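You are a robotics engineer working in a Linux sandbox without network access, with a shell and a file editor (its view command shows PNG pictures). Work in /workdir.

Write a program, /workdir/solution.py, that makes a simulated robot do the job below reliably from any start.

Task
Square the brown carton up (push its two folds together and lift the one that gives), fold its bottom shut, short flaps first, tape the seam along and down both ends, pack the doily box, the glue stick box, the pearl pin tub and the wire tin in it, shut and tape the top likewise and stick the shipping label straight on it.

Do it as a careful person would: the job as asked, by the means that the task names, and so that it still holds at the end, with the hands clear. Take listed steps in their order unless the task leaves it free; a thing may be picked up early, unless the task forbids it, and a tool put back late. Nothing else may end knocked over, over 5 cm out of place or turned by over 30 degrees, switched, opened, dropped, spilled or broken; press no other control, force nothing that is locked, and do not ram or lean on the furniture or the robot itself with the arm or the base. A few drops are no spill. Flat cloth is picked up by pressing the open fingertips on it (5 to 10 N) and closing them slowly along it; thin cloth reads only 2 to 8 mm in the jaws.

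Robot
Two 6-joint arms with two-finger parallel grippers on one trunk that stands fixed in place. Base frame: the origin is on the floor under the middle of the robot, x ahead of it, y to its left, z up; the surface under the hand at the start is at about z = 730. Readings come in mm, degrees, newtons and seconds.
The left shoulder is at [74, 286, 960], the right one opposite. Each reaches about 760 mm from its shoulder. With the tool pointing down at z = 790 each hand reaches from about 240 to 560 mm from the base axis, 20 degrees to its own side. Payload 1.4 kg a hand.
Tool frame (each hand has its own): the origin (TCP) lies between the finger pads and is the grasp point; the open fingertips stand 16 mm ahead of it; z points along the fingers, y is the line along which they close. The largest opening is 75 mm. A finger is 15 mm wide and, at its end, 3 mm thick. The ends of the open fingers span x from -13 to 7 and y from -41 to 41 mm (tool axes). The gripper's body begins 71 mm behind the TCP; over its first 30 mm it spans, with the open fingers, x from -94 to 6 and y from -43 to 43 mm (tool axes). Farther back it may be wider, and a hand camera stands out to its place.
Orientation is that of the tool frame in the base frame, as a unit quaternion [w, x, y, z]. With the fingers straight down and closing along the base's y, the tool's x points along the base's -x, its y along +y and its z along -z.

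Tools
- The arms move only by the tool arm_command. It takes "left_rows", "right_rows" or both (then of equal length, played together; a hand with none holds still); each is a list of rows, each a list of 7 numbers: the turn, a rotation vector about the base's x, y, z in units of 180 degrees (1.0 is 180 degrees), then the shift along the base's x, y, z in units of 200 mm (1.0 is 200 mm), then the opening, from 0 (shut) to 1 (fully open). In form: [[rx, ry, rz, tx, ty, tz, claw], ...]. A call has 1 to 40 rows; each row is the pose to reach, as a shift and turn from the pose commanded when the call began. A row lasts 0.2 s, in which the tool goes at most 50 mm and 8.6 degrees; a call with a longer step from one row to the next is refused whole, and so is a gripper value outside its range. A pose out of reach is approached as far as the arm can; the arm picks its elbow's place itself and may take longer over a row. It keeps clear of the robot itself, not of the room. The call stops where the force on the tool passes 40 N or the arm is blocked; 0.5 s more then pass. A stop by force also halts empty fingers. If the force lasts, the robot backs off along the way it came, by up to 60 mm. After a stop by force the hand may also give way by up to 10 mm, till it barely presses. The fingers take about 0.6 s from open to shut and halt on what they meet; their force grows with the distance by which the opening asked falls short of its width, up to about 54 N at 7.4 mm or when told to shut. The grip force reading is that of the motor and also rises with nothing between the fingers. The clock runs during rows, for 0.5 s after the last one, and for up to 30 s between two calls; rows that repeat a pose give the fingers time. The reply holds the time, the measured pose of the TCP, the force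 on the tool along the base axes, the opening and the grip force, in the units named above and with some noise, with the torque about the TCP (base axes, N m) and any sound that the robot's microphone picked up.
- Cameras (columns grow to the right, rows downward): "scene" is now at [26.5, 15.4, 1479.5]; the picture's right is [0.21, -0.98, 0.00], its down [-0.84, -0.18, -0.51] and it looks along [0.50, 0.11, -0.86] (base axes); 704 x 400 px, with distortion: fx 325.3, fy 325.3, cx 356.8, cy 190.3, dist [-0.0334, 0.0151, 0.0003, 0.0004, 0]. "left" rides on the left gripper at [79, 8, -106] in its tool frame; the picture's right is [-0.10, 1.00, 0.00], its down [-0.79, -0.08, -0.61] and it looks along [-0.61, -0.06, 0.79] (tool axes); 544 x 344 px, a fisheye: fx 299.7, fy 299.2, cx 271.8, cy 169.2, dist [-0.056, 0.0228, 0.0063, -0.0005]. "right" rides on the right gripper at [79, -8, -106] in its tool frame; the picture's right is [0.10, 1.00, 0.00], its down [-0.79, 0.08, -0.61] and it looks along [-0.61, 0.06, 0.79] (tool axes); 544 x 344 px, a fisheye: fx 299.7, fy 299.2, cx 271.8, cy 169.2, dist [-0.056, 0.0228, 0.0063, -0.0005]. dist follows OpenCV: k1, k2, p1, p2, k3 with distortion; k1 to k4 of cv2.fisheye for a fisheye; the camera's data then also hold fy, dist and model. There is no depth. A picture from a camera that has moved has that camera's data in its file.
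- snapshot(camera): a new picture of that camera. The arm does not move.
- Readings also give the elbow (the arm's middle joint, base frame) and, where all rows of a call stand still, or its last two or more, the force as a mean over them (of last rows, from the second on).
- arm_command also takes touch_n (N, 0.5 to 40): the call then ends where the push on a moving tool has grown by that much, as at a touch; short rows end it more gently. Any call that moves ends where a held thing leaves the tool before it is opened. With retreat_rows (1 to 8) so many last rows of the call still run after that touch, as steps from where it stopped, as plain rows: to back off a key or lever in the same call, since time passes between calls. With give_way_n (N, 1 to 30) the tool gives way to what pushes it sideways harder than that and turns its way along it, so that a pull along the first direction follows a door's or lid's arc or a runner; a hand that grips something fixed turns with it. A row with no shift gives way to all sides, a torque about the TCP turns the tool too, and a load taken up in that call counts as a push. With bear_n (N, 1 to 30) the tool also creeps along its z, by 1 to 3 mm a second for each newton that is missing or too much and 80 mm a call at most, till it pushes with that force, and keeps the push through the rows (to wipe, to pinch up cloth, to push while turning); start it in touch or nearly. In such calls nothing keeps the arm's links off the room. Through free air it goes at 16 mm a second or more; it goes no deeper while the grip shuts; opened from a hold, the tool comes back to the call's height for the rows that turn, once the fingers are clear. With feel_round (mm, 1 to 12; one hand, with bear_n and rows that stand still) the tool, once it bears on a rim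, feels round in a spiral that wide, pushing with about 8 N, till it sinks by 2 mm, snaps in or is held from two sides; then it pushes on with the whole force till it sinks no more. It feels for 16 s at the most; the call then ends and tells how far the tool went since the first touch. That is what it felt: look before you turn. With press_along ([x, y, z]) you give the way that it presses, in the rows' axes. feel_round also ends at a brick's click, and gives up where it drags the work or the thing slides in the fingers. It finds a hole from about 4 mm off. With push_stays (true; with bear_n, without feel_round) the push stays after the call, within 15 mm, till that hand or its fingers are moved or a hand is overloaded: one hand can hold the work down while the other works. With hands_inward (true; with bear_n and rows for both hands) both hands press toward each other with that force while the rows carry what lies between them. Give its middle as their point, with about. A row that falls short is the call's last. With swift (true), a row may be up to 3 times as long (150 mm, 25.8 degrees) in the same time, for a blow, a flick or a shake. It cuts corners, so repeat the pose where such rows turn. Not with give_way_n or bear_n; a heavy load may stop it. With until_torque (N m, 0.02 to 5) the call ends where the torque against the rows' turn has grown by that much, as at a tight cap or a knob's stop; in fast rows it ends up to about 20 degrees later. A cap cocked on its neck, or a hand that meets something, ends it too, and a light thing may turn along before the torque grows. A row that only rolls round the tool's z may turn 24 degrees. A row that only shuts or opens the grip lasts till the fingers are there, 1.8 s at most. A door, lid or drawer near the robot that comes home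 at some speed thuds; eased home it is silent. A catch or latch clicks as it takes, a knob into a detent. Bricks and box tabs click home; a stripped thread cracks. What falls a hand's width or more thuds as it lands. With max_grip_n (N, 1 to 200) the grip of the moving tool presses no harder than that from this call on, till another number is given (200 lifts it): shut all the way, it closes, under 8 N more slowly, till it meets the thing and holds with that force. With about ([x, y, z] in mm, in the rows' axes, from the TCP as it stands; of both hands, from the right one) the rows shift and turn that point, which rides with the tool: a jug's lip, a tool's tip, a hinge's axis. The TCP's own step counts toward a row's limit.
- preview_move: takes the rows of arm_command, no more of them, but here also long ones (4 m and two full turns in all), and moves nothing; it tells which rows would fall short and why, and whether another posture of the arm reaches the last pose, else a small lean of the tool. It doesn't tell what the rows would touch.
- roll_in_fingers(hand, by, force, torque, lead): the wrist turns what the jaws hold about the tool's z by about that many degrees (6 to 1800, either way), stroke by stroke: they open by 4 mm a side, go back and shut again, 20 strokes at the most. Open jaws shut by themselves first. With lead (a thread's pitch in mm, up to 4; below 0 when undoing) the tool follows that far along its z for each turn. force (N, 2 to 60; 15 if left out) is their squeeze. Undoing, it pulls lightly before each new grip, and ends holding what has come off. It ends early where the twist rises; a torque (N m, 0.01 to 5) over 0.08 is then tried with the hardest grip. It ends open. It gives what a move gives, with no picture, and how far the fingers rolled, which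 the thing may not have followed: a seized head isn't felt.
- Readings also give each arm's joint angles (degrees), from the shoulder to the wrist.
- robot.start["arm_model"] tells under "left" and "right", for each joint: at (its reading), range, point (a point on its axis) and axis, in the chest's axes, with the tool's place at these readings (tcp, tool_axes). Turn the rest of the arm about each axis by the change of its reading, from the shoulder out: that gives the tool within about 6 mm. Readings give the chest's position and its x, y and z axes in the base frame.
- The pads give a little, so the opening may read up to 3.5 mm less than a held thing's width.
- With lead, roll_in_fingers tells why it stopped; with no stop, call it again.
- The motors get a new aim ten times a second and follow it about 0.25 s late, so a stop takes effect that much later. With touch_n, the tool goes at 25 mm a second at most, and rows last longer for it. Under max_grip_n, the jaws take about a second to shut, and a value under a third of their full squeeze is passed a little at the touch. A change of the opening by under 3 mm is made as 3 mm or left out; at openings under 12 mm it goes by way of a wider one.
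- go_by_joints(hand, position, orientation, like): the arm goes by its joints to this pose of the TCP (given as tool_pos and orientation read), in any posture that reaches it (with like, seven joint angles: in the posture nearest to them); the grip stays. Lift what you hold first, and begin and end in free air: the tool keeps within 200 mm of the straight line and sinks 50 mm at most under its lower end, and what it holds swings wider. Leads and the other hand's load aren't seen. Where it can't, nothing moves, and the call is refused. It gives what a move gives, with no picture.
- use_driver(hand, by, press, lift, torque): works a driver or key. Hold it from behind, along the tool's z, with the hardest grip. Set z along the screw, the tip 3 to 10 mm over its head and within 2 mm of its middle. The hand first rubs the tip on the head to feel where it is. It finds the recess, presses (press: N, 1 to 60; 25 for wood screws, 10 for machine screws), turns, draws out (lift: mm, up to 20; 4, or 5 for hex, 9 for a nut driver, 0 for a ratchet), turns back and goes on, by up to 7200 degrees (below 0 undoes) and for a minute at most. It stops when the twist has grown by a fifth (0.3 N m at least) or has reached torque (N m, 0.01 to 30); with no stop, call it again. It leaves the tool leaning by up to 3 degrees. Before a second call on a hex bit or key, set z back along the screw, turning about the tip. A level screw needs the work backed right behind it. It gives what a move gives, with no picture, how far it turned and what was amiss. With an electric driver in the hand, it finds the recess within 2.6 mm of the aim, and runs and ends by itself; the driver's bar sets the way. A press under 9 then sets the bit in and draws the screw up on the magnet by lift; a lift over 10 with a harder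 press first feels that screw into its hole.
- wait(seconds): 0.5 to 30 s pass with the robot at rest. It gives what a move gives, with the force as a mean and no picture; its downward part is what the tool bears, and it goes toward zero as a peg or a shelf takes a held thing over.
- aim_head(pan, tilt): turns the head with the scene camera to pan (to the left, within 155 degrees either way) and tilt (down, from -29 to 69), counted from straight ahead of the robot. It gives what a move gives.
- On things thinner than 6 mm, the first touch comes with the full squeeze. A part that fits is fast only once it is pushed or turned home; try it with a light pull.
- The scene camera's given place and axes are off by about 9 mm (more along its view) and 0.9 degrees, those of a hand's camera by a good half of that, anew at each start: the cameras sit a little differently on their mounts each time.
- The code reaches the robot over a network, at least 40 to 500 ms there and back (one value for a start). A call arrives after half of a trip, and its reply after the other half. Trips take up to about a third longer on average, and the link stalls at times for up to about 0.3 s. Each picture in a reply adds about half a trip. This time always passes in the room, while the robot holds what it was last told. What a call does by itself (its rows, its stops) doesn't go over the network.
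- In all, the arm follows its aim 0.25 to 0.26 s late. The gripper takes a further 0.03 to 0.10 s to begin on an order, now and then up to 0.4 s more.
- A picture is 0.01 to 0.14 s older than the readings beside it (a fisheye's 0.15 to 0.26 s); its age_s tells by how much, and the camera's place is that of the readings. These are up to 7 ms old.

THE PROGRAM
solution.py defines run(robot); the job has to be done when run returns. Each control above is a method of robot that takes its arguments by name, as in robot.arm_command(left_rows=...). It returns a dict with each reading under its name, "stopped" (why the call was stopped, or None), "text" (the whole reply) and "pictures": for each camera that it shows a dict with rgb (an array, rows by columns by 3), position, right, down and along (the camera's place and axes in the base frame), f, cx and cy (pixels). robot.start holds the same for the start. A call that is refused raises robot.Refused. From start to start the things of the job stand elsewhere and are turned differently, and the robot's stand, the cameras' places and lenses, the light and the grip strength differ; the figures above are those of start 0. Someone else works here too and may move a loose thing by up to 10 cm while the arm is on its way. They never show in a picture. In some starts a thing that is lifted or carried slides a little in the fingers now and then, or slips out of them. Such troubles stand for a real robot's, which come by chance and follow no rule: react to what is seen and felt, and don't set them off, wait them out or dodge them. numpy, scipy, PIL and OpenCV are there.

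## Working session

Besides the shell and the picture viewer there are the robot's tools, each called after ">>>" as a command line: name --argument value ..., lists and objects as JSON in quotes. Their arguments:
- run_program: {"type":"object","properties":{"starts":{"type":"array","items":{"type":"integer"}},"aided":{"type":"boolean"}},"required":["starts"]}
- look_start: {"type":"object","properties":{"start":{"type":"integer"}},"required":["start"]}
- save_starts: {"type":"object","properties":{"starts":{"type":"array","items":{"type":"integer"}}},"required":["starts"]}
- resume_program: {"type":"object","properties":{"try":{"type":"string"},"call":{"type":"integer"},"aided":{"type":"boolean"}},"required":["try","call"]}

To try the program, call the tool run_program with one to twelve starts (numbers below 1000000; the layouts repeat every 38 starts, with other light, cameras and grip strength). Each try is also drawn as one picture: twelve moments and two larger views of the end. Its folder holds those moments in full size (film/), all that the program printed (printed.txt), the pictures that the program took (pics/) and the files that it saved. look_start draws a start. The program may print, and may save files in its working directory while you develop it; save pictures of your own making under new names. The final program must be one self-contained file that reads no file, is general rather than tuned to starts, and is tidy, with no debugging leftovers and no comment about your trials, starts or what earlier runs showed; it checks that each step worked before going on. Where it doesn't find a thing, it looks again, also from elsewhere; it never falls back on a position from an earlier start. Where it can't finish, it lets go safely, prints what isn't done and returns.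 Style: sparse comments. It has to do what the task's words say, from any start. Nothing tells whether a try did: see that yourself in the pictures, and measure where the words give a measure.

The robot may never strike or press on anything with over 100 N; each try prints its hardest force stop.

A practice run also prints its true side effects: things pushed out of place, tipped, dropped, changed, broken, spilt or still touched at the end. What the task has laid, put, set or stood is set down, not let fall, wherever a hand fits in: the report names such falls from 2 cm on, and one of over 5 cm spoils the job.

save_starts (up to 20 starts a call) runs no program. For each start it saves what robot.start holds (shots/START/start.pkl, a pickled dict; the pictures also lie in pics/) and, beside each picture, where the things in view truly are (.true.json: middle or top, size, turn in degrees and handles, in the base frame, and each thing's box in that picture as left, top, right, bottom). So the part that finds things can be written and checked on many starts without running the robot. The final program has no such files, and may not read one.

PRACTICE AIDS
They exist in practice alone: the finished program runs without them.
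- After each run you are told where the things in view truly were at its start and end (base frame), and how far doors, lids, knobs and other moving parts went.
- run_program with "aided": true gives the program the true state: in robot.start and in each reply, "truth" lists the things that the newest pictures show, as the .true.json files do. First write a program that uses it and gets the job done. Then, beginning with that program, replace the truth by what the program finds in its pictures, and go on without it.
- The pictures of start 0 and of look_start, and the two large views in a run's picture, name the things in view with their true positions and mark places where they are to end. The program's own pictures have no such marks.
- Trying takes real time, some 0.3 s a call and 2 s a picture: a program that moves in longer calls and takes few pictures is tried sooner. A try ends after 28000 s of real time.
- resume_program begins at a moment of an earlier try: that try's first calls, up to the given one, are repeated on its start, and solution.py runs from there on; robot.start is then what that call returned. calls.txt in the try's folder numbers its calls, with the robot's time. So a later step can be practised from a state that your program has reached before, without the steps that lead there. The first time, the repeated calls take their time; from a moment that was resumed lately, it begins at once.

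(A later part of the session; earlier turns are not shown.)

```bash
cd /workdir && cat dev/job.py dev/pack.py solution.py
```

```text
from eyes import *

SHORT_HINGE, LONG_HINGE = 158.0, 161.5
SIDE = {'left': -1, 'right': 1}
BENCH, BENCH_YAW = vec(400, -50, TABLE), -45.0
ROLLER, GUN_CENTRE, GUN_WEIGHT = vec(140.5, -49.5, 0), vec(20, -5, 0), 4.3
FRONT_GRIP, BACK_GRIP = (vec(-60, -17, 1), down(0, 25)), (vec(-50, -17, 2), down(180, -20))


class Job:
    def __init__(self, rig, eyes):
        self.rig, self.eyes = rig, eyes

    def press(self, h, p, R, force, at=None):
        return self.rig.kin[h].pressing(p, R, force, at)

    def touch_down(self, h, depth=45):
        """Lowers a hand until it touches; returns the TCP's place there."""
        self.rig.shift(h, -Z * depth, step=4, touch_n=6)
        return self.rig.pose(h)[0]

    def bear(self, h, force):
        """Raises or lowers a hand that rests on something till it presses about so hard; returns by how much."""
        total = 0.0
        for _ in range(6):
            self.rig.wait(0.5)
            step = float(np.clip((self.rig.force(h)[2] - force) / 3.5, -3, 4))
            print('bear', h, self.rig.force(h), total)
            if abs(step) < 0.8:
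                break
            self.rig.shift(h, Z * step)
            total += step
        return total

    def home(self, *hands):
        rig = self.rig
        rig.follow({h: [rig.eased(h, rig.aim[h][0] * [1, 1, 0] + Z * max(1000, rig.aim[h][0][2]), rig.aim[h][1]), HOME[h]] for h in hands or HANDS}, step=45)

    def slide_flat(self, c, yaw, goal, goal_yaw):
        rig = self.rig
        R = {h: down((yaw + goal_yaw) / 4 + 45, 0, SIDE[h] * 20) for h in HANDS}
        along = {'left': -45, 'right': 185}
        u, v = axes(yaw)
        across = {h: float(np.clip((300 - (c + u * along[h])[0]) / v[0], 10, 90)) for h in HANDS}

        def spot(h, t):
            u, v = axes(yaw + (goal_yaw - yaw) * t)
            return c + (goal - c) * t + u * along[h] + v * across[h]

        rig.follow({h: [(spot(h, 0) + Z * z, R[h], 0) for z in (150, 48)] for h in HANDS}, step=40)
        z = {h: self.touch_down(h)[2] - TABLE for h in HANDS}
        paths = {h: [] for h in HANDS}
        for t in [0, 0, *np.linspace(0, 1, 14), 1]:
            for h in HANDS:
                way = spot(h, 1) - spot(h, 0)
                drag = 2.5 * min(1, t * 4) * way / max(15, np.linalg.norm(way))
                paths[h].append(self.press(h, spot(h, t) + Z * z[h], R[h], drag - Z * 5))
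        rig.follow(paths)
        rig.follow({h: [(rig.pose(h)[0] + Z * dz, R[h]) for dz in (0, 30)] for h in HANDS})

    def square_up(self, c, yaw, gauge=10):
        rig = self.rig
        u = heading(yaw)
        R = {'left': down(yaw + 90, 0, -35), 'right': down(yaw + 90, 0, 30)}
        jaws = {'left': 0, 'right': gauge}
        fold = {'left': c - u * (LENGTH / 2 + 11), 'right': c + u * (LENGTH / 2 + WIDTH + 11)}
        rig.follow({h: [(fold[h] + u * SIDE[h] * 24 + Z * z, R[h], jaws[h]) for z in (60, 38)] for h in HANDS})
        z = {h: self.touch_down(h)[2] - TABLE for h in HANDS}
        rig.follow({h: [self.press(h, fold[h] + u * SIDE[h] * gap + Z * z[h], R[h], -u * SIDE[h] * push - Z * 2.5)
                        for gap, push in ((24, 0), (16, 2), (0, 4), (0, 7), (0, 9))] for h in HANDS}, step=6)
        a, b = (rig.pose(h)[0] for h in HANDS)
        print('contact',z,a,b,np.dot(b-a,u))
        hinge = b - WIDTH * tilted(u, Z, 2)

        def arc(plan):
            push = [f * tilted(u, Z, 0.6 * (t - 2)) for t, f in plan]
            rig.follow({'left': [self.press('left', a, R['left'], u * np.dot(f, u) - Z * 2.5) for f in push],
                        'right': [self.press('right', hinge + WIDTH * tilted(u, Z, t), R['right'], -f)
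                                  for (t, _), f in zip(plan, push)]})

        arc([(2, 13), (3, 16), (5, 17), (8, 17), (12, 17), (16, 16), (20, 15), (25, 14), (30, 12), (35, 11), (40, 10)])
        span = np.dot(rig.pose('right')[0] - rig.pose('left')[0] - (b - a), u)
        print('span',span,rig.force('left'),rig.force('right'))
        arc([(t, np.interp(t, (40, 60, 90), (10, 7, 5))) for t in range(45, 91, 5)])
        hinge += u * np.dot(rig.pose('left')[0] - a, u)
        a = rig.pose('left')[0]
        rig.follow({'left': [(a - u * back + Z * up, R['left']) for back, up in ((12, 8), (50, 70), (170, 190))]})
        rig.follow({'right': [self.press('right', hinge + WIDTH * tilted(u, Z, t), R['right'], -Z * 3) for t in range(94, 135, 4)]})
        rig.wait(1)
        rig.follow({'right': [(hinge + WIDTH * tilted(u, Z, t) + 4 * tilted(u, Z, t - 90), R['right']) for t in range(130, 79, -5)]})
        rig.shift('right', Z * 60 + u * 30)

    def stand_up(self, c, yaw, goal, goal_yaw):
        """Lifts the lying tube by its near upper flap and stands it on its far end."""
        rig = self.rig
        half = HEIGHT / 2 + FLAP - 1
        start = c + heading(yaw + 90) * half
        end = goal - heading(goal_yaw + 90) * (WIDTH / 2 + BOARD)

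        def hold(tilt, slack=0, lift=0, back=0):
            u, v = axes(np.interp(tilt, (30, 85), (yaw, goal_yaw)))
            edge = start + (end - start) * np.interp(tilt, (28, 65), (0, 1)) + Z * lift
            T = turn(u, -tilt)
            p = edge + T @ (-v * (half + HEIGHT / 2 + 42) + Z * (WIDTH + 1.5 * BOARD) - u * 15)
            z = -T @ tilted(-v, Z, slack)
            R = frame(tilted(z, u, 24), np.cross(u, z))
            return p - R[:, 2] * back, R

        p, R = hold(0, 30, 0, 75)
        rig.follow({'left': [(p + Z * 60, R, 75), (p, R), hold(0, 30)]})
        rig.follow({'left': [(*hold(30 * k, 30 - 30 * k), 75 - 75 * k) for k in np.linspace(0, 1, 9)]}, max_grip_n=30)
        rig.grip('left', 0, 30)
        rig.follow({'left': [hold(t, 0, np.interp(t, (30, 35, 60, 90), (15, 25, 40, 50))) for t in range(30, 91, 5)]}, step=20, spin=5)
        print(self.touch_down('left', 70) - hold(90)[0])
        rig.grip('left', 50)
        rig.shift('left', Z * 55 - heading(goal_yaw) * 30)

    def fold(self, h, hinge, inward, posture, last, holder, long=False, twist=0.0):
        """Pushes a flap round its hinge with a fingertip; posture(tip, deg) gives the hand's pose for that."""
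        rig = self.rig
        lag = 0.0
        held, was = rig.aim[holder], rig.pose(holder)[0]
        for stage in ((-5, 3, 10, 16, 22, 28), (35, 45), (*range(55, last, 12), last)):
            paths = {h: [], holder: []}
            for deg in stage:
                if long:
                    tip = inward * 49 * math.sin(math.radians(deg)) + Z * np.interp(deg, (25, 45, 60, 90, 95), (57, 46, 33, 0, -4))
                else:
                    tip = np.interp(deg, (0, 65, 120), (52, 51, 48)) * tilted(Z, inward, deg)
                force = np.interp(deg, (-5, 25, 60), (0, 8, 7.5) if long else (0, 6, 5)) * tilted(inward, -Z, min(deg + (0 if long else 15), 90))
                p, R, jaws = posture(hinge + tip - 2 * tilted(inward, -Z, deg), deg)
                paths[h].append((*self.press(h, p + inward * lag * np.interp(deg, (45, 90), (1, 0.3)), R, force), jaws))
                turned = turn(Z, np.interp(deg, (3, 22), (0, twist))) @ held[1]
                paths[holder].append(self.press(holder, held[0], turned, -force * [1, 1, 0], p))
            rig.follow(paths, step=12)
            slip = p - rig.pose(h)[0] + rig.pose(holder)[0] - was
            lag += np.dot(slip, inward)
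            rig.snap('scene'); self.eyes.note((deg, slip, round(lag), rig.force('left'), rig.force('right')))

    def arrive(self, goals, above=55):
        self.rig.follow({h: [(*self.rig.eased(h, p + Z * above, R), jaws), (p + Z * 25, R), (p, R)] for h, (p, R, jaws) in goals.items()})

    def shut(self, c, yaw, skew):
        """Folds the four upper flaps; the left hand stays on the long ones, across the seam."""
        rig = self.rig
        u, v = axes(yaw)
        short = {h: c + Z * SHORT_HINGE + u * SIDE[h] * (LENGTH + BOARD) / 2 for h in HANDS}
        R = down(yaw + 90, 25, 6)

        def astride_end(inward, up, jaws, lean=6):
            R = down(yaw + 90, 25, lean)
            return short['right'] - u * inward + Z * up - R[:, 2] * 16 - R[:, 1] * jaws / 2, R, jaws

        # The right short flap is creased against its wall, so that it stays down by itself.
        self.arrive({'right': astride_end(-28, 46, 70),
                     'left': (short['left'] + 45 * tilted(Z, -u, 6), down(yaw + skew, 20, -6), 70)})
        rig.grip('left', 0)
        self.fold('right', short['right'], -u, lambda tip, deg: (tip - R[:, 2] * 16 + u * 38, R, 70), 110, 'left', twist=90 - skew)
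        rig.follow({'right': [astride_end(36, -32, 50), astride_end(26, -38, 34), astride_end(16, -38, 18)]}, step=6, max_grip_n=200)
        rig.wait(1.5)
        rig.snap('scene'); self.eyes.note(('pinched', rig.opening('right')))
        rig.follow({'right': [astride_end(*k) for k in ((26, -38, 36), (38, -28, 56), (44, -8, 70), (44, 25, 70), (30, 95, 70))]}, step=14)
        self.arrive({'right': (c + Z * (LONG_HINGE + 45) - v * (WIDTH + BOARD) / 2 + u * 62, down(yaw, 15), 70)})
        rig.grip('right', 0)
        rig.snap('scene'); self.eyes.note(('both', rig.opening('right')))
        rig.grip('left', 40)
        rig.rise('left', 55)

        # The left hand straddles the far long flap: one finger folds the short flap, the other will back the carton.
        def astride_side(tip, deg):
            R = down(yaw, np.interp(deg, (30, 80), (35, 12)))
            return tip - R[:, 2] * 16 - R[:, 0] * np.interp(deg, (30, 80), (-8, 4)) + v * 50, R, 62

        self.arrive({'left': astride_side(short['left'] - u * 25 + Z * 48, 0)})
        self.fold('left', short['left'], u, astride_side, 92, 'right')
        rig.grip('right', 40)
        rig.rise('right', 60)
        rig.snap('scene'); self.eyes.note('shorts')

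        along = float(np.clip(np.dot(rig.pose('left')[0] - c, u), -65, -30))
        near, far = (c + Z * LONG_HINGE + v * side * (WIDTH + BOARD) / 2 + u * along for side in (-1, 1))
        print('along', along)

        def corner(tip, deg):
            R = down(yaw, 0, 45)
            return tip - R[:, 2] * 16 - R[:, 1] * 36, R, 72

        rig.move('right', *corner(near - v * 45 + u * 80 + Z * 115, 0))
        self.arrive({'right': corner(near - v * 22 + Z * 57, 0)}, 30)
        self.fold('right', near, v, corner, 93, 'left', long=True)
        rig.move('right', *self.press('right', *rig.pose('right'), -Z * 12 + v))
        rig.snap('scene'); self.eyes.note(('near', rig.force('left'), rig.force('right')))

        def closed(tip, deg):
            R = down(yaw, 40)
            return tip - R[:, 2] * 16 - R[:, 0] * 4 - v * 2, R, 0

        p, R = rig.pose('left')
        rig.follow({'left': [(p, R), (p + Z * 25, down(yaw, 20)), (p + Z * 55, down(yaw, 35)), (far + Z * 105 + v * 10, down(yaw, 45), 62),
                             closed(far + v * 28 + Z * 90, 0), closed(far + v * 24 + Z * 57, 0)]}, step=20)
        self.fold('left', far, -v, closed, 93, 'right', long=True)
        rig.wait(2)
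        rig.follow({'left': [closed(far - v * back + Z * up, 0) for back, up in ((40, 25), (20, 55), (-10, 120))],
                    'right': [corner(near + v * back + Z * up, 0) for back, up in ((40, 25), (20, 55), (-10, 120))]}, step=14)

    def gun_grip(self, gun, reverse):
        """The right hand's pose on the handle of the gun, which lies at (middle, yaw)."""
        T = turn(Z, gun[1])
        p, R = BACK_GRIP if reverse else FRONT_GRIP
        return gun[0] * [1, 1, 0] + Z * (TABLE + 29) + T @ p, T @ R

    def take_gun(self, gun, reverse):
        rig = self.rig
        p, R = self.gun_grip(gun, reverse)
        rig.follow({'right': [(p + Z * 150, R, 55), (p + Z * 50, R)]}, step=45, spin=8)
        rig.move('right', p + Z * 2, step=12)
        rig.grip('right', 0)
        print('gun grip', rig.opening('right'), rig.pose('right')[0] - p)
        rig.kin['right'].load = GUN_WEIGHT, R.T @ (gun[0] * [1, 1, 0] + Z * (TABLE + 29) + turn(Z, gun[1]) @ GUN_CENTRE - p)
        rig.shift('right', Z * 80, step=15)

    def lay_gun(self, gun, reverse):
        rig = self.rig
        p, R = self.gun_grip(gun, reverse)
        rig.move('right', p + Z * 80, R)
        rig.move('right', p + Z * 25, step=15)
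        print('gun hang', rig.pose('right')[0] - p - Z * 25, np.degrees(rotvec(rig.pose('right')[1] @ R.T)), rig.force('right'), rig.state['right_moment'])
        rig.move('right', p, step=5)
        rig.kin['right'].load = 0.0, 0 * Z
        rig.move('right', p)
        rig.grip('right', 55)
        rig.shift('right', Z * 90, step=20)

    def roller(self):
        p, R = self.rig.pose('right')
        return p + R @ BACK_GRIP[1].T @ (ROLLER - BACK_GRIP[0])

    def tape(self, c, yaw, level):
        """Runs the gun up the right wall, along the seam and down the left wall, while the left hand holds the carton."""
        rig = self.rig
        u, v = axes(yaw)
        top = c + Z * level
        end = LENGTH / 2 + BOARD + 13

        def gun(along, up, tilt, force=0 * Z):
            x = -tilted(Z, -u, tilt)
            G = np.column_stack([x, cross(-v, x), -v])
            at = top + u * along + Z * up
            return self.press('right', at + G @ (BACK_GRIP[0] - ROLLER), G @ BACK_GRIP[1], force, at)

        def across(up, force=0 * Z):
            R, tip = down(yaw, 42), top - u * 65 + Z * up
            return *self.press('left', tip - R[:, 2] * 16 - R[:, 0] * 7, R, force, tip), 56

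        def beside(up, force=0 * Z):
            R, tip = down(yaw, 32, -40), top - u * 55 + v * 58 + Z * up
            return *self.press('left', tip - R[:, 2] * 16, R, force, tip), 0

        def draw(hold, *way):
            rig.follow({'right': [gun(*w) for w in way],
                        'left': [hold(rest, -Z * 14 - 0.8 * u * np.dot(w[3], u)) for w in way]}, step=7)
            d = self.roller() - top; self.eyes.note((way[-1][:3], vec(d @ u, d @ v, d[2]), rig.force('right'), rig.force('left')))

        rig.follow({'left': [across(130), across(50)]}, step=40)
        rig.follow({'left': [across(up, -Z * f) for up, f in ((35, 2), (15, 10), (7, 14))]}, step=8)
        rest = 7 + self.bear('left', 20)
        rig.follow({'right': [gun(end + 70, 60, -5), gun(end + 35, -55, -10)]})
        rig.snap('scene')
        draw(across, (end + 12, -55, -10, 0 * Z), (end, -55, -10, -u * 6))
        draw(across, (end, -15, -10, -u * 6), (end, -5, -8, -u * 2), (end - 2, 8, -3, 0 * Z), (end - 10, 18, 3, 0 * Z), (end - 24, 18, 8, 0 * Z))
        draw(across, (end - 26, 13, 10, -Z * 6), (15, 13, 10, -Z * 6))
        rig.snap('scene')
        p, R = across(50)[:2]
        rig.follow({'left': [across(0), across(25), (p - u * 30 + v * 30, R), beside(45)]}, step=14)
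        rig.follow({'left': [beside(12), beside(6, -Z * 14)]}, step=8)
        rest = 6 + self.bear('left', 16)
        rig.snap('scene')
        draw(beside, (-50, 13, 22, -Z * 6), (-85, 13, 32, -Z * 6))
        rig.snap('scene')
        draw(beside, (-96, 13, 38, -Z * 2), (-end, 12, 45, 0 * Z), (-end - 8, -2, 51, 0 * Z), (-end - 6, -14, 54, 0 * Z))
        draw(beside, (-end, -14, 54, u * 5))
        draw(beside, (-end, -55, 54, u * 5))
        rig.snap('scene')
        if rig.robot: self.mark('end')
        for t in (48, 42, 36, 30):
            draw(beside, (-end, -55, t, u * 4))
        draw(beside, (-end - 35, -55, 30, 0 * Z))
        rig.snap('scene')
        draw(beside, (-end - 40, 45, 25, 0 * Z))
        rig.snap('scene')
        rig.follow({'left': [beside(0), beside(40)]})
        rig.follow({'right': [gun(0, 70, 10), gun(200, 70, 0)]})

    def carry(self, start, yaw, goal, goal_yaw, swing=(35, 35), lift=lambda t: 0.0):
        """Clamps the end walls between both hands, along the axis through start, and brings that to the goal."""
        rig = self.rig

        def clamp(t, gap=0.0, push=0.0, up=0.0):
            way = yaw + (goal_yaw - yaw) * t
            u = heading(way)
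            middle = start + (goal - start) * t + Z * up
            T = turn(u, np.interp(t, (0, 1), swing))
            R = {'left': T @ turn(u, -50) @ down(way + 90, 0, -30), 'right': T @ down(way, -8)}
            poses = {}
            for h, corner in (('left', vec(0, -3, 16)), ('right', vec(7, 0, 16))):
                tip = middle + u * SIDE[h] * (LENGTH / 2 + BOARD + gap)
                poses[h] = *self.press(h, tip - R[h] @ corner, R[h], -u * SIDE[h] * push, tip), 0
            return poses

        def go(*poses, **options):
            rig.follow({h: [p[h] for p in poses] for h in HANDS}, **options)

        def clear(t, up):
            return {h: (*rig.eased(h, *pose[:2]), pose[2]) for h, pose in clamp(t, 24, 0, up).items()}

        go(clear(0, 170), clear(0, 70), clamp(0, 18), step=35)
        go(clamp(0, 0, 2.5), clamp(0, 0, 8), step=6)
        rig.snap('scene'); self.eyes.note(('clamped', rig.force('left'), rig.force('right'), np.dot(rig.pose('right')[0] - rig.pose('left')[0], heading(yaw))))
        go(*(clamp(t, 0, 8, lift(t)) for t in np.linspace(0, 1, 13)), step=14, spin=5)
        rig.snap('scene'); self.eyes.note(('turned', rig.force('left'), rig.force('right')))
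        if lift(1):
            go(clamp(1, 0, 6), clamp(1, 0, 4, -6), step=5)
        rig.snap('scene'); self.eyes.note(('down', rig.force('left'), rig.force('right')))
        go(clamp(1), clamp(1, 20), step=8)
        go(clear(1, 70), clear(1, 170), step=35)

    def tip(self, axis, yaw, goal, goal_yaw, below, beyond):
        """A quarter turn away from the robot. The carton reaches so far below the axis and beyond it."""
        def lift(t):
            return 14 + np.dot(tilted(X, Y, 76 * t)[:2], (below, beyond)) - below - (beyond - below) * t
        self.carry(axis + Z * below, yaw, goal + Z * beyond, goal_yaw, (82, 6), lift)
from job import *

HAND_FOR = {DOILIES: 'left', GLUE: 'left', TUB: 'right', TIN: 'right'}
# In the carton: the middle along and across, the height of the bed, and the hand's pitch and roll.
BED = {GLUE: (-22, 35, FLOOR, -3, 18), DOILIES: (-30, -20, FLOOR, -3, -8),
       TIN: (-62, -16, FLOOR + 32, -4, -3), TUB: (-4, -16, FLOOR + 32, -2, -3)}
OFF_CENTRE = {GLUE: 17, DOILIES: 25, TUB: 0, TIN: 0}
GRIP_HEIGHT = {GLUE: 23, DOILIES: 30, TUB: 29, TIN: 24}


class Packer(Job):
    def grasps(self, name, c, yaw, blocks, pitches, wanted=0):
        """Ways to take an item at this place, the best first: (worth, p, R)."""
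        h = HAND_FOR[name]
        kin = self.rig.kin[h]
        ahead = bearing(c - kin.base)
        found = []
        for way in ahead + np.arange(-90, 91, 15) if name in ROUND else (yaw, yaw + 180):
            for pitch in pitches:
                R = down(way, pitch)
                short = np.interp(pitch, (15, 16, 45, 58), (-OFF_CENTRE[name], 0, 6, 22))
                p = c - heading(way) * short + Z * max(GRIP_HEIGHT[name], pitch - 28)
                margin = kin.margin(p, R)
                if margin > 5 and kin.margin(p + Z * 40 + heading(ahead) * 3, R) > 2:
                    room = clearance(p, R, min(75, SIZE[name][1] + 22), blocks)
                    if room > 2:
                        worth = min(margin, 18) + 2 * min(room, 14) - abs(pitch - wanted) / 2 - abs(wrap(way - ahead)) / 30
                        found.append((worth, p, R))
        return sorted(found, key=lambda g: -g[0])

    def take(self, name, pitches, wanted=0):
        """Returns the item's middle and axes in the tool's frame, or None."""
        rig, h = self.rig, HAND_FOR[name]
        c, yaw = self.eyes.find(name)
        ways = self.grasps(name, c, yaw, self.eyes.blocks(name), pitches, wanted)
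        if not ways:
            return None
        _, p, R = ways[0]
        jaws = min(75, SIZE[name][1] + 22)
        rig.follow({h: [(*rig.eased(h, p + Z * 170, R), jaws), rig.eased(h, p + Z * 80, R), (p + Z * 40, R)]}, step=40)
        rig.move(h, p + (p + Z * 40 - rig.pose(h)[0]) * [0.7, 0.7, 0], step=10)
        rig.grip(h, 0, 18)
        p, R = rig.pose(h)
        print('took', name, rig.opening(h), R.T @ (c - p), ways[0][0], bearing(-R[:, 0]))
        way = bearing(R[:, 1]) - 90
        held = R.T @ (c + Z * SIZE[name][2] / 2 - p) * [1, 0, 1], R.T @ turn(Z, way)
        rig.move(h, p + Z * 40, step=12)
        return held

    def set_down(self, name, held, c, yaw):
        rig, h = self.rig, HAND_FOR[name]
        R = turn(Z, yaw) @ held[1].T
        p = c + Z * SIZE[name][2] / 2 - R @ held[0]
        rig.follow({h: [rig.eased(h, rig.aim[h][0] + Z * 50, rig.aim[h][1]), rig.eased(h, p + Z * 90, R), (p + Z * 25, R)]}, step=25, carrying=True)
        rig.move(h, p - Z * 2, step=7)
        rig.grip(h, min(75, SIZE[name][1] + 20))
        rig.rise(h, 120)

    def stow(self, name, held, c, yaw):
        """Lowers the held item into the open carton."""
        rig, h = self.rig, HAND_FOR[name]
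        u, v = axes(yaw)
        along, across, bed, pitch, roll = BED[name]
        R = turn(u, roll) @ down(yaw, pitch)
        low = np.abs((R @ held[1])[2]) @ vec(*SIZE[name]) / 2
        p = c + u * along + v * across + Z * (bed + low) - R @ held[0]

        def over(height):
            share = np.interp(height, (35, 130), (1, 0))
            up = max(height, 0) * Z + v * across * np.interp(height, (0, 20, 130), (0, -0.1, -0.9))
            return p + up + Z * min(height, 0), turn(u, roll * share) @ down(yaw, pitch * np.interp(height, (45, 100), (1, 0)))

        top = 190 - bed
        rig.follow({h: [rig.eased(h, rig.aim[h][0] * [1, 1, 0] + Z * (p[2] + top + 10), rig.aim[h][1]), rig.eased(h, *over(top), 8)]}, step=30, carrying=True)
        rig.snap('scene')
        rig.follow({h: [rig.eased(h, *over(height), 6) for height in (150, 130, 100, 70, 45, 25, 12)]}, step=14, carrying=True)
        print('low', rig.pose(h)[0] - over(12)[0], rig.force(h))
        rig.move(h, *over(-3), step=5)
        print('down', rig.pose(h)[0] - over(0)[0], rig.force(h))
        rig.snap('scene')
        rig.grip(h, SIZE[name][1] + 8)
        rig.follow({h: [over(20), *(rig.eased(h, *over(height), 6) for height in (45, 70, 100, 130, top))]}, step=20)
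import sys; sys.path.insert(0,'/workdir/dev'); sys.path.insert(0,'/workdir/tmp')
from dbg import *
from pack import *
def side(way,pitch,s=1): return down(way,pitch)@turn(Z,90*s)
def lab(robot):
    t=robot.truth[LABEL]; print('   label',t['centre'],t['yaw'],t['tilt'],t.get('foot_top_z'),t['size'])
def run(robot):
    robot,g,ex=begin(robot,'072/toptaped'); robot.quiet=0; robot.strict=True
    e=TruthEyes(g); j=Packer(g,e); j.mark=lambda n: mark(g,n)
    try:
        c,yaw=e.find(LABEL); u,v=axes(yaw+90); way=yaw+130; d=heading(way); R=side(way,64)
        tip=c+Z*75-u*45-v*15; p=tip-R[:,2]*13
        g.follow({'left':[(p-d*70+Z*90,R,26),(p-d*50+Z*14,R)]}); g.snap('left')
        g.move('left',p+(p-d*50+Z*14-g.pose('left')[0])*0.7,step=8); print(g.pose('left')[0]-p); g.snap('left')
        g.grip('left',0); g.snap('left'); g.snap('scene'); lab(robot); mark(g,'pinched')
        g.shift('left',Z*8-u*20,step=6); g.snap('left'); g.snap('scene'); lab(robot)
        g.shift('left',Z*20-u*40,step=8); g.snap('left'); g.snap('scene'); lab(robot)
        g.shift('left',Z*50-u*10-v*60,step=10); g.snap('left'); g.snap('scene'); lab(robot); mark(g,'label')
    except Halt: g.snap('scene')
```

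```bash
cd /workdir && cat dev/dbg.py dev/eyes.py dev/vision.py dev/hm.py; cat shots/2/pics/000_scene.true.json | head -c 5000
```

```text
from eyes import *
import pickle, os, json
np.set_printoptions(precision=1, suppress=True, linewidth=200)
class Halt(Exception): pass
class Spy:
    """Wraps the robot: logs each call, keeps truth."""
    def __init__(s, robot):
        s.r=robot; s.start=robot.start; s.Refused=robot.Refused; s.quiet=False; s.strict=False; s.n=0; s.truth={}; s.log=[]
        s._t(robot.start)
    def _t(s,r):
        for t in r.get('truth',[]) or []: s.truth[t['name']]=t
    def __getattr__(s,name):
        f=getattr(s.r,name)
        def g(**k):
            r=f(**k); s.n+=1; s._t(r)
            s.log.append((s.n,name,k,{a:b for a,b in r.items() if a not in('pictures','text')}))
            if r.get('heard'): print(f'  #{s.n} HEARD',r['heard'])
            if name not in('snapshot','preview_move') and (not s.quiet or any('out of reach' in a for a in r) or (r['stopped'] and not (s.quiet==2 and 'as much as was asked' in r['stopped']))):
                hs=[h for h in HANDS if h+'_rows' in k or k.get('hand')==h]
                o={a:b for a,b in k.items() if not a.endswith('_rows') and a not in ('like','position','orientation','hand')}
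                line=f'  #{s.n} {name[:4]} {o if o else ""} '
                for h in hs:
                    line+=f"{h[0].upper()} {np.array(r[h+'_tool_pos'])} F{np.array(r[h+'_ft_force'])} o{r[h+'_opening']} g{r[h+'_finger_force']} "
                known=('left_','right_','chest','head','time','text','truth','pictures','stopped')
                ex={a:b for a,b in r.items() if not a.startswith(known) and 'joints allow' not in a}
                print(line, (r['stopped'] or '').replace('; the commanded pose now lies on the row\'s line, as far along as the tool got',' [line]').replace('the force on the tool changed by as much as was asked','touch'), ex or '')
            if getattr(s,'strict',0) is True and name=='arm_command' and (any('out of reach' in a for a in r) or (r['stopped'] and 'as much as was asked' not in r['stopped'] and 'held thing' not in r['stopped'])): raise Halt()
            return r
        return g
    def show(s,*keys):
        for n,t in s.truth.items():
            if any(k in n for k in keys):
                print('   T',n.replace('brown carton','bc'),t.get('centre',t.get('top')),{a:t[a] for a in ('yaw','tilt','now','size') if a in t})
    def dump(s,name='log.pkl'):
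        pickle.dump(s.log,open(name,'wb'))
def load_cam(path):
    d=json.load(open(path+'.json')); d['rgb']=cv2.imread(path+'.png')[...,::-1]
    return Camera(d)
def camera_pose(h, at, target, up):
    """tool pose such that the hand camera stands at `at`, looking at target, picture-up (toward the fingertips' side) near `up`"""
    s=1 if h=='left' else -1
    Rc=Rot.from_matrix(np.column_stack([[-0.10*s,1,0],[-0.79,-0.08*s,-0.61],[-0.61,-0.06*s,0.79]])).as_matrix()
    a=unit(np.array(target,float)-at); d=-unit(up-a*np.dot(a,up))
    R=np.column_stack([np.cross(d,a),d,a])@Rc.T
    return at-R@vec(79,8*s,-106),R
def rectify(cam,z,x0,x1,y0,y1,s=2.0,grid=50):
    xs=np.arange(x1,x0,-1/s); ys=np.arange(y1,y0,-1/s)
    P=np.stack([*np.meshgrid(xs,ys,indexing='ij'),np.full((len(xs),len(ys)),z)],-1)
    px=cam.project(P).astype(np.float32)
    im=cv2.remap(np.ascontiguousarray(cam.rgb[...,::-1]),px[...,0],px[...,1],cv2.INTER_CUBIC)
    if grid:
        ov=im.copy()
        for x in np.arange(math.ceil(x0/grid)*grid,x1,grid):
            r=int((x1-x)*s); cv2.line(ov,(0,r),(im.shape[1],r),(255,255,255),1); cv2.putText(im,str(int(x)),(0,r-2),0,0.4,(0,0,255),1); cv2.putText(ov,str(int(x)),(0,r-2),0,0.4,(0,0,255),1)
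        for y in np.arange(math.ceil(y0/grid)*grid,y1,grid):
            c=int((y1-y)*s); cv2.line(ov,(c,0),(c,im.shape[0]),(255,255,255),1); cv2.putText(im,str(int(y)),(c+1,10),0,0.4,(0,0,255),1); cv2.putText(ov,str(int(y)),(c+1,10),0,0.4,(0,0,255),1)
        im=cv2.addWeighted(im,0.6,ov,0.4,0)
    return im
def tile(ims,c):
    H=max(i.shape[0] for i in ims); W=max(i.shape[1] for i in ims); rows=(len(ims)+c-1)//c
    m=np.zeros((rows*H,c*W,3),np.uint8)
    for k,i in enumerate(ims): m[k//c*H:k//c*H+i.shape[0],k%c*W:k%c*W+i.shape[1]]=i
    return m

def carton_state(robot):
    T=robot.truth; o=[]
    c=T.get('brown carton')
    if c: o.append(f"c{[round(x) for x in c['centre']]} y{c['yaw']:.0f} t{c['tilt']}")
    for n,t in sorted(T.items()):
        if 'now' in t and abs(t['now'])>1.5 and 'back wall' not in n and 'right wall' not in n: o.append(''.join(w[0] for w in n.split()[2:])+f"={t['now']:.0f}")
    print('   T',' '.join(o))

def begin(robot, ck=None):
    """ck: 'run/name' of a checkpoint saved by mark()"""
    import glob
    robot=Spy(robot); extra={}
    if not ck: return robot,Rig(robot),extra
    run,name=ck.split('/')
    d=pickle.load(open(glob.glob(f'/workdir/runs/{run}_*')[0]+f'/ck_{name}.pkl','rb'))
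    g=Rig.__new__(Rig); g.__dict__.update(d['rig']); g.robot=robot
    for k in g.kin.values(): k.__dict__.setdefault('load',(0.0,Z*0))
    if 'left_tool_pos' in robot.start: g.state=robot.start
    robot.n,extra=d['n'],d['extra']
    robot.truth={**d['truth'],**robot.truth}
    return robot,g,extra
def mark(g,name,**extra):
    rig={k:v for k,v in g.__dict__.items() if k!='robot'}; rig['state']={k:v for k,v in g.state.items() if k!='pictures'}
    pickle.dump(dict(rig=rig,n=g.robot.n,extra=extra,truth=g.robot.truth),open(f'ck_{name}.pkl','wb'))
    print('CK',name,'call',g.robot.n)

def offline_kin(s=2):
    st=pickle.load(open(f'/workdir/shots/{s}/start.pkl','rb'))
    return {h:Kinematics(st['arm_model'][h],np.array(st['chest position'])) for h in HANDS}

def hand_points(jaws=75):
    g=jaws/2; P=[]
    for s in(-1,1):
        for x,z,t in((7,16,3),(-8,16,3),(-29,-5,10),(-50,-27,16),(-72,-36,19),(-94,-45,23),(-94,-60,23),(7,-60,23),(7,-48,23),(7,-16,13)):
            P+=[(x,s*g,z),(x,s*(g+t),z)]
        P+=[(x,s*43,z) for x in(-94,-44,6) for z in(-60,-82)]
        P+=[(95,s*20,-119),(79,s*20,-103),(79,s*20,-135),(40,0,-117)]
    P+=[(-44+30*math.cos(a),30*math.sin(a),z) for a in np.arange(0,6.2,.785) for z in(-120,-165,-210)]
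    return np.array(P,float)
def plate_clear(p,R,jaws=75):
    P=p+hand_points(jaws)@R.T
    return np.maximum(P[:,0]-160,P[:,2]-862).min()
def check(K,h,poses,jaws=75):
    return (round(min(K[h].margin(*w[:2]) for w in poses)),round(min(plate_clear(*w[:2],jaws) for w in poses)))

class TruthEyes(Eyes):
    def __init__(s,g): s.g=s.rig=g; s.r=g.robot
    def flat(s):
        s.g.snap('scene')
        if 'brown carton' not in s.r.truth: s.r.aim_head(pan=0,tilt=60); s.g.snap('scene')
        T=s.r.truth; t=T['brown carton']; yaw=t['yaw']
        if 'brown carton left top flap' in T and 'brown carton right top flap' in T:
            yaw=bearing(np.subtract(T['brown carton right top flap']['centre'],T['brown carton left top flap']['centre']))
        return vec(*t['centre'][:2],730),yaw
    def gun(s):
        s.look(-35,58); t=s.r.truth['teal tape gun']; print('   gun',t['centre'],t['yaw'],t['tilt']); return vec(*t['centre']),t['yaw']
    def note(s,t):
        print(t,end=''); carton_state(s.r)
    def standing(s,snap=True):
        if snap: s.g.snap('scene')
        T=s.r.truth; t=T['brown carton']; skew=T['brown carton left wall']['now']
        if t['centre'][2]<800: return vec(*t['centre'][:2],730)-heading(t['yaw']+180-skew)*71.75,t['yaw'],180-skew
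        c=vec(*t['centre'][:2],730)+heading(t['yaw']+skew)*71.75
        return c,t['yaw'],skew

def arm_spheres(kin,p,R,jaws):
    q,P=kin.solve(p,R)
    if q is None: return None
    _,_,ax,_=kin.forward(q); s,el,j4,w=P; d=unit(w-j4); n=ax[1]; a5=np.cross(d,n)
    L=lambda a,b,k: [a+(b-a)*t for t in np.linspace(0,1,k)]
    o=[(c,33.3) for c in L(w+a5*68+d*5.6,w+d*5.6,3)]+[(c,36) for c in L(j4,el,6)]+[(j4+n*s*12+a5*3.6,43.3) for s in(-1,1)]
    o+=[(c,24) for c in L(w,p+R@vec(-44,0,-100),4)]+[(p+R@vec(a,s*40,-69),5) for a in np.linspace(-87,-3,4) for s in(-1,0,1)]
    o+=[(c,6) for s in(-1,1) for c in L(p+R@vec(0,s*(jaws/2+2),8),p+R@vec(-15,s*(jaws/2+12),-45),3)+[p+R@vec(-50,s*(jaws/2+12),-40),p+R@vec(-84,s*(jaws/2+12),-50)]]
    o+=[(p+R@vec(79,0,-119),16),(p+R@vec(40,0,-117),10),(p+R@vec(-88,0,-100),10)]
    return np.array([a for a,b in o]),np.array([b for a,b in o])
GUN_SPHERES=np.array([(x,-17,0,17) for x in range(-145,-20,20)]+[(36.5+36*math.cos(a),10+36*math.sin(a),z,17) for a in np.arange(0,6.2,.785) for z in(-12,12)]+[(140.5,-49.5,z,13) for z in(-16,16)]+[(105,-30,z,13) for z in(-16,16)])
def arm_gap(K,left,right):
    A=arm_spheres(K['left'],*left);B=arm_spheres(K['right'],*right)
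    if A is None or B is None: return -99
    if K['right'].load[0]>4:
        from job import BACK_GRIP
        B=np.vstack([B[0],right[0]+(GUN_SPHERES[:,:3]-BACK_GRIP[0])@BACK_GRIP[1]@right[1].T]),np.r_[B[1],GUN_SPHERES[:,3]]
    return (np.linalg.norm(A[0][:,None]-B[0],axis=2)-A[1][:,None]-B[1]).min()
class DryRig(Rig):
    """Checks commanded poses without a robot."""
    def __init__(s,start=2,verbose=True):
        s.kin=offline_kin(start); s.aim=dict(HOME); s.jaws={h:75. for h in HANDS}; s.verbose=verbose; s.worst=[99,999,999]; s.state={'right_moment':0}; s.robot=None
    def pose(s,h): return s.aim[h]
    def force(s,h): return Z*0
    def opening(s,h): return s.jaws[h]
    def snap(s,c): pass
    def wait(s,t): pass
    def play(s,tracks,**o):
        m={h:99 for h in tracks}; gap=999; pl=999
        for i in range(len(next(iter(tracks.values())))):
            for h,t in tracks.items():
                s.aim[h],s.jaws[h]=t[i][:2],t[i][2]; m[h]=min(m[h],s.kin[h].margin(*t[i][:2])); pl=min(pl,plate_clear(*t[i]))
            gap=min(gap,arm_gap(s.kin,*[(*s.aim[h],s.jaws[h]) for h in HANDS]))
        s.worst=[min(s.worst[0],*m.values()),min(s.worst[1],gap),min(s.worst[2],pl)]
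        if s.verbose and (s.verbose>1 or min(m.values())<8 or gap<15 or pl<15):
            import inspect
            f=[x for x in inspect.stack() if x.filename.endswith(('job.py','solution.py')) or 'tmp/' in x.filename]
            print('  ',' < '.join(f'{x.function}:{x.lineno}' for x in f[:2]),{h[0]:round(v) for h,v in m.items()},'gap',round(gap),'plate',round(pl))
class NoEyes:
    def note(s,t): pass

TRUTH_NAME={DOILIES:DOILIES,GLUE:GLUE,TUB:TUB,TIN:TIN,GUN:'teal tape gun',LABEL:LABEL}
def _find(s,name):
    if s.r is not None:
        s.look(*((25,58) if name in (DOILIES,GLUE,LABEL) else (-20,55)))
        for n,k in TRUTH_NAME.items():
            if k in s.r.truth and (n not in SIZE or s.r.truth[k]['centre'][2]<731+SIZE[n][2]/2+2): s.places[n]=(vec(*s.r.truth[k]['centre'][:2],730),s.r.truth[k]['yaw'])
            else: s.places.pop(n,None)
    return s.places[name]
def _blocks(s,*but): return np.vstack([prisms(n,*p) for n,p in s.places.items() if n not in but])
TruthEyes.find=_find; TruthEyes.blocks=_blocks; TruthEyes.places={}
def _items(s):
    c,yaw,sk=s.standing(False); u,v=axes(yaw); o=f'   carton {c[:2]} {yaw}'
    for n in SIZE:
        t=s.r.truth.get(n)
        if t and np.linalg.norm(t['centre'][:2]-c[:2])<120: d=t['centre']-c; o+=f" | {n.split()[0]} {d@u:.0f},{d@v:.0f},{d[2]:.0f} y{wrap(t['yaw']-yaw,180):.0f} t{t['tilt']}"
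    print(o)
TruthEyes.items=_items
class DryEyes(TruthEyes):
    def __init__(s,start=2):
        import sys; sys.path.insert(0,'/workdir/tmp'); from things import things
        T=things(start); s.r=None; s.places={n:(vec(*T[k]['centre'][:2],730),T[k]['yaw']) for n,k in TRUTH_NAME.items() if k in T}
    def note(s,t): pass
from vision import *

HOME = {'left': (vec(290, 390, 1000), down(0, 20)), 'right': (vec(290, -400, 1000), down(0, 20))}
ARM_SPREAD = vec(1.2, 0.6, 1, 3, 2, 2, 9, 9, 4, 0.5, 0.5, 1)
LENS_SPREAD = {'scene': vec(9, 9, 12, 0.9, 0.9, 0.9), 'left': vec(5, 5, 6, 0.5, 0.5, 0.5), 'right': vec(5, 5, 6, 0.5, 0.5, 0.5)}
SURVEY = {
    'left': ((350, 140, 890, 20, -25, -40), (260, -90, 870, 10, 10, -45), (250, -90, 950, -5, 5, -20),
             (300, 90, 850, -60, 30, 0), (370, -120, 850, -80, 50, -10), (380, 140, 870, -80, 25, -15),
             (410, 30, 870, -85, -20, 40), (380, 20, 860, -65, 55, 30)),
    'right': ((360, -110, 850, 35, 55, 25), (330, -210, 880, 30, 10, 25), (260, 150, 920, -45, 35, 45),
              (280, 20, 920, -20, -15, 40), (250, -30, 970, -40, -15, 5), (260, -230, 940, -45, 15, 45),
              (400, -50, 860, -30, 50, 0), (300, -250, 940, 40, 0, -45))}


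class Eyes:
    def __init__(self, rig):
        self.rig = rig

    def snap(self, name):
        cam = self.rig.snap(name)
        tint = chroma(cam.rgb)
        warmth = tint[..., 0] - tint[..., 1]
        table = (warmth < -0.1) & (cam.rgb.sum(2) > 200)
        cam.warmth = (warmth - (np.median(warmth[table]) if table.sum() > 2000 else np.percentile(warmth, 10))) / 0.92
        return cam

    def look(self, pan, tilt):
        self.rig.state = self.rig.robot.aim_head(pan=float(pan), tilt=float(tilt))
        return self.snap('scene')

    def calibrate(self, c, yaw, known=False):
        """Pictures of the flat carton from many postures tell where the hands and cameras truly are."""
        rig = self.rig
        cams = [self.look(*way) for way in ((-25, 55), (20, 66), (0, 60))]
        shift = np.clip(c + 70 * heading(yaw) - (380, -80, TABLE), (-40, -70, 0), (50, 60, 0))
        for h in HANDS:
            for posture in SURVEY[h]:
                rig.move(h, posture[:3] + shift, down(*posture[3:]), step=45, spin=8)
                cams.append(self.snap(h))
            rig.follow({h: [HOME[h]]}, step=45, spin=8)
        self.cams = cams
        return self.solve(cams, c, yaw, known)

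    def solve(self, cams, c, yaw, known):
        rig = self.rig
        names = ('scene', *HANDS)
        spread = np.concatenate([vec(30, 30, 10) * (0.001 if known else 1), *(LENS_SPREAD[n] for n in names), ARM_SPREAD, ARM_SPREAD])

        def split(x):
            return dict(zip(names, x[3:21].reshape(3, 6))), dict(zip(HANDS, x[21:].reshape(2, 12)))

        def model(x):
            lens, arm = split(x)
            return (lying(c + vec(*x[:2], 0), yaw + x[2], 2.1),
                    [rig.viewpoint(cam, lens[cam.name], arm.get(cam.name)) for cam in cams])

        x, share = fit(cams, model, np.zeros(45), lambda x: x / spread, (40, 30, 20, 12, 6, 3, 3))
        print('calibration', x[:3], share, *split(x))
        rig.lens_error, arm = split(x)
        for h in HANDS:
            rig.kin[h].error = arm[h]
            rig.aim[h] = rig.kin[h].true(*rig.order[h])
        return c + vec(*x[:2], 0), yaw + x[2]
from room import *


def carton(centre, R, skew=90.0, upper=(0, 0, 0, 0), lower=(0, 0, 0, 0)):
    """The panels as (middle, half sides). R: length, width, tube axis; flaps: left, right, near, far."""
    u, v, w = R.T
    side = tilted(u, v, skew)
    out = tilted(u, v, skew - 90)
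    walls = ((-u * LENGTH / 2, -out, side, WIDTH, SHORT_HEIGHT), (u * LENGTH / 2, out, side, WIDTH, SHORT_HEIGHT),
             (-side * WIDTH / 2, -v, u, LENGTH, HEIGHT), (side * WIDTH / 2, v, u, LENGTH, HEIGHT))
    panels = []
    for k, (at, normal, along, length, height) in enumerate(walls):
        middle = centre + at + normal * BOARD / 2
        panels.append([middle, along * (length / 2 + 0.7), w * (height / 2 + 2.5), normal * BOARD / 2])
        for end, angles in ((w, upper), (-w, lower)):
            d = tilted(end, -normal, angles[k])
            panels.append([middle + end * height / 2 + d * (FLAP + 2.5) / 2, along * (length / 2 - 2.8),
                           d * (FLAP - 2.5) / 2, tilted(normal, end, angles[k]) * BOARD / 2])
    return np.array(panels)


def lying(c, yaw, skew):
    """The tube on its front wall, whose middle is at c."""
    u, v = axes(yaw)
    return carton(c + Z * BOARD + tilted(u, Z, skew) * WIDTH / 2, np.column_stack([u, Z, -v]), skew)


def chroma(rgb):
    level = np.log(np.asarray(rgb, np.float32) + 6)
    return np.stack([level[..., 0] - level[..., 1], level[..., 2] - level[..., 1]], -1)


def hits(solids, origin, rays):
    """Distance along each ray to each box (inf for a miss)."""
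    inverse = np.linalg.inv(solids[:, 1:])
    o = np.einsum('kj,kji->ki', origin - solids[:, 0], inverse)
    d = np.einsum('nj,kji->nki', rays, inverse) + 1e-12
    a, b = (-1 - o) / d, (1 - o) / d
    enter, leave = np.minimum(a, b).max(2), np.maximum(a, b).min(2)
    return np.where((enter < leave) & (enter > 0), enter, np.inf)


def outline(cam, solids, spacing):
    """Points on the outline of the boxes: their box, place on it, pixel and outward normal."""
    index, local, along = [], [], []
    for k, solid in enumerate(solids):
        for axis in range(3):
            count = int(2 * np.linalg.norm(solid[1 + axis]) / spacing)
            for a, b in ((-1, -1), (-1, 1), (1, -1), (1, 1)):
                for t in (np.arange(count) + 0.5) / max(count, 1) * 2 - 1:
                    index.append(k)
                    local.append([1, *np.roll([t, a, b], axis)])
                    along.append(unit(solid[1 + axis]))
    index, local = np.array(index), np.array(local)
    pts = np.einsum('ni,nij->nj', local, solids[index])
    px = cam.project(pts)
    tangent = cam.project(pts + np.array(along)) - px
    normal = tangent[:, ::-1] * [1, -1] / (np.linalg.norm(tangent, axis=1)[:, None] + 1e-9)
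    size = vec(*cam.rgb.shape[1::-1])
    seen = ((pts - cam.p) @ cam.R[:, 2] > 30) & (px > 4).all(1) & (px < size - 5).all(1)
    index, local, px, normal = index[seen], local[seen], px[seen], normal[seen]
    if not len(px):
        return index, local, px, normal
    free = {s: np.all([np.isinf(hits(solids, cam.p, cam.rays(px + normal * s * d))).all(1) for d in (0.05, 3)], 0) for s in (1, -1)}
    keep = free[1] ^ free[-1]
    return index[keep], local[keep], px[keep], (normal * np.where(free[1], 1, -1)[:, None])[keep]


def find_edges(cam, px, normal, reach):
    """How far along each normal the thing's colour gives way to the table's, and whether it does."""
    d = np.arange(-reach - 4, reach + 4.01, 0.5)
    at = (px[:, None] + normal[:, None] * d[:, None]).astype(np.float32)
    f = cv2.remap(cam.warmth, at[..., 0], at[..., 1], cv2.INTER_LINEAR, borderValue=0.5)
    total = np.cumsum(np.clip(f, -0.1, 1.1), 1)
    n = f.shape[1] - 16
    inside, outside = (total[:, 5:5 + n] - total[:, 0:n]) / 5, (total[:, 15:15 + n] - total[:, 10:10 + n]) / 5
    score = np.where((inside > 0.72) & (outside < 0.25), inside - outside + 1 - 0.3 * np.abs(d[8:-8]) / reach, 0)
    best = score.argmax(1)
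    rows = np.arange(len(px))
    window = f[rows[:, None], best[:, None] + np.arange(1, 16)]
    hi, lo = inside[rows, best][:, None], outside[rows, best][:, None]
    share = np.clip((window - lo) / np.maximum(hi - lo, 0.1), 0, 1)
    return d[best + 8] + (share.sum(1) - 7.5) * 0.5, score[rows, best] > 0


def fit(cams, model, x, prior, reaches=(24, 12, 6, 3, 3), spacing=8.0):
    """model(x) gives the boxes and each camera's pose; prior(x) further residuals. Returns x and the share of good edges."""
    x = np.array(x, float)

    def place(x):
        solids, poses = model(x)
        for cam, (p, R) in zip(cams, poses):
            cam.p, cam.R = p, R
        return solids

    for reach in reaches:
        solids, marks, count = place(x), [], 0
        for cam in cams:
            index, local, px, normal = outline(cam, solids, spacing)
            count += len(px)
            if len(px):
                d, ok = find_edges(cam, px, normal, reach)
                marks.append((cam, index[ok], local[ok], (px + normal * d[:, None])[ok], normal[ok]))

        def residual(x):
            solids = place(x)
            return np.concatenate([((cam.project(np.einsum('ni,nij->nj', local, solids[index])) - px) * normal).sum(1)
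                                   for cam, index, local, px, normal in marks] + [prior(x)])

        r = residual(x)
        n = len(r) - len(prior(x))
        J = np.column_stack([(residual(x + 0.01 * e) - r) / 0.01 for e in np.eye(len(x))])
        step = np.zeros(len(x))
        for scale in np.geomspace(reach, max(0.6, reach / 6), 6):
            w = np.ones(len(r))
            w[:n] = 0.25 / (1 + ((r + J @ step)[:n] / scale) ** 2) ** 2
            step = -np.linalg.solve(J.T @ (J * w[:, None]) + 1e-9 * np.eye(len(x)), J.T @ (r * w))
        x += step
    r = residual(x)[:n]
    fit.last = marks, r, np.linalg.inv(J.T @ (J * w[:, None]) + 1e-9 * np.eye(len(x)))
    return x, np.sum(np.abs(r) < 1.5) / max(count, 1)
#!/usr/bin/env python3
"""hm.py run name x0,y0,x1,y1 scale cols [flip]: crops of pictures"""
import sys,glob,cv2,numpy as np,os
run=sorted(glob.glob(f'/workdir/runs/{sys.argv[1]}*'))[-1]; ims=[]; s=float(sys.argv[-2]); c=int(sys.argv[-1])
for spec in sys.argv[2:-2]:
    name,box=spec.split(':'); x0,y0,x1,y1=map(int,box.split(','))
    for f in sorted(glob.glob(f'{run}/pics/*{name}*.png')):
        if os.path.basename(f).startswith('000'): continue
        im=cv2.imread(f)
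        if im.shape[1]==544: im=im[::-1,::-1]
        im=cv2.resize(np.ascontiguousarray(im[y0:y1,x0:x1]),None,fx=s,fy=s,interpolation=cv2.INTER_CUBIC)
        cv2.putText(im,os.path.basename(f)[:-4],(3,14),0,0.5,(0,0,255),1); ims.append(im)
H=max(i.shape[0] for i in ims); W=max(i.shape[1] for i in ims); rows=(len(ims)+c-1)//c
m=np.zeros((rows*H,c*W,3),np.uint8)
for k,i in enumerate(ims): m[k//c*H:k//c*H+i.shape[0],k%c*W:k%c*W+i.shape[1]]=i
cv2.imwrite('/workdir/tmp/a.png',m); print(len(ims),m.shape)
{"time_s": 0.0, "things": [{"name": "brown carton", "centre": [386.0, 0.0, 732.0], "size": [200.0, 91.0, 4.0], "yaw": -88.0, "tilt": 0, "foot_top_z": [730.0, 733.0]}, {"name": "doily box", "centre": [496.0, 194.0, 746.0], "size": [105.0, 54.0, 32.0], "yaw": -64.0, "tilt": 0, "foot_top_z": [730.0, 762.0], "box": [272, 176, 320, 211]}, {"name": "brown carton inside", "top": [347.0, -1.0, 803.0], "size": [188.0, 128.0], "yaw": -88.0}, {"name": "glue stick box", "centre": [346.0, 247.0, 741.0], "size": [108.0, 40.0, 22.0], "yaw": -36.0, "tilt": 0, "foot_top_z": [730.0, 752.0], "box": [235, 224, 284, 270]}, {"name": "pearl pin tub", "centre": [630.0, -142.0, 747.0], "size": [52.0, 52.0, 35.0], "yaw": 127.0, "tilt": 0, "foot_top_z": [730.0, 765.0], "box": [420, 151, 441, 173]}, {"name": "wire tin", "centre": [788.0, -315.0, 743.0], "size": [51.0, 51.0, 26.0], "yaw": 159.0, "tilt": 0, "foot_top_z": [730.0, 756.0], "box": [479, 117, 499, 136]}, {"name": "shipping label", "centre": [539.0, 330.0, 805.0], "size": [76.0, 114.0, 0.0], "yaw": -91.0, "tilt": 0, "foot_top_z": [804.0, 806.0], "box": [219, 140, 263, 181]}, {"name": "doily ruffle", "centre": [202.0, 558.0, 769.0], "size": [51.0, 50.0, 63.0], "yaw": -16.0, "tilt": 0, "foot_top_z": [738.0, 801.0], "box": [73, 272, 101, 297]}, {"name":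 "doily ruffle", "centre": [285.0, 574.0, 769.0], "size": [51.0, 50.0, 63.0], "yaw": 31.0, "tilt": 0, "foot_top_z": [738.0, 801.0], "box": [86, 236, 114, 257]}, {"name": "doily ruffle", "centre": [186.0, 643.0, 769.0], "size": [51.0, 50.0, 63.0], "yaw": -157.0, "tilt": 0, "foot_top_z": [738.0, 801.0], "box": [44, 276, 59, 290]}, {"name": "doily ruffle", "centre": [268.0, 659.0, 769.0], "size": [51.0, 50.0, 63.0], "yaw": -110.0, "tilt": 0, "foot_top_z": [738.0, 801.0], "box": [45, 238, 73, 260]}, {"name": "ribbon bow", "centre": [390.0, 595.0, 762.0], "size": [66.0, 79.0, 47.0], "yaw": 101.0, "tilt": 0, "foot_top_z": [739.0, 786.0], "box": [97, 191, 134, 226]}, {"name": "teal tape gun", "centre": [497.0, -400.0, 759.0], "size": [307.0, 125.0, 58.0], "yaw": 16.0, "tilt": 0, "foot_top_z": [730.0, 788.0], "handles": [[412.0, -442.0, 759.0]], "box": [503, 155, 582, 275]}, {"name": "pick board", "centre": [277.0, 617.0, 743.0], "size": [172.0, 252.0, 26.0], "yaw": -79.0, "tilt": 0, "foot_top_z": [730.0, 756.0], "box": [43, 203, 147, 314]}, {"name": "doily ruffle", "centre": [351.0, 675.0, 769.0], "size": [51.0, 50.0, 63.0], "yaw": -63.0, "tilt": 0, "foot_top_z": [738.0, 801.0], "box": [60, 211, 82, 225]}, {"name": "brown carton right bottom flap", "centre": [315.0, -173.0, 734.0], "handles": [[287.0, -151.0, 733.0]], "moves": "turns", "axis": [-0.03, 1.0, -0.03], "pivot": [350.0, -171.0, 734.0], "now": -0.0, "shut_open": [90.0, 0.0]}]}
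```

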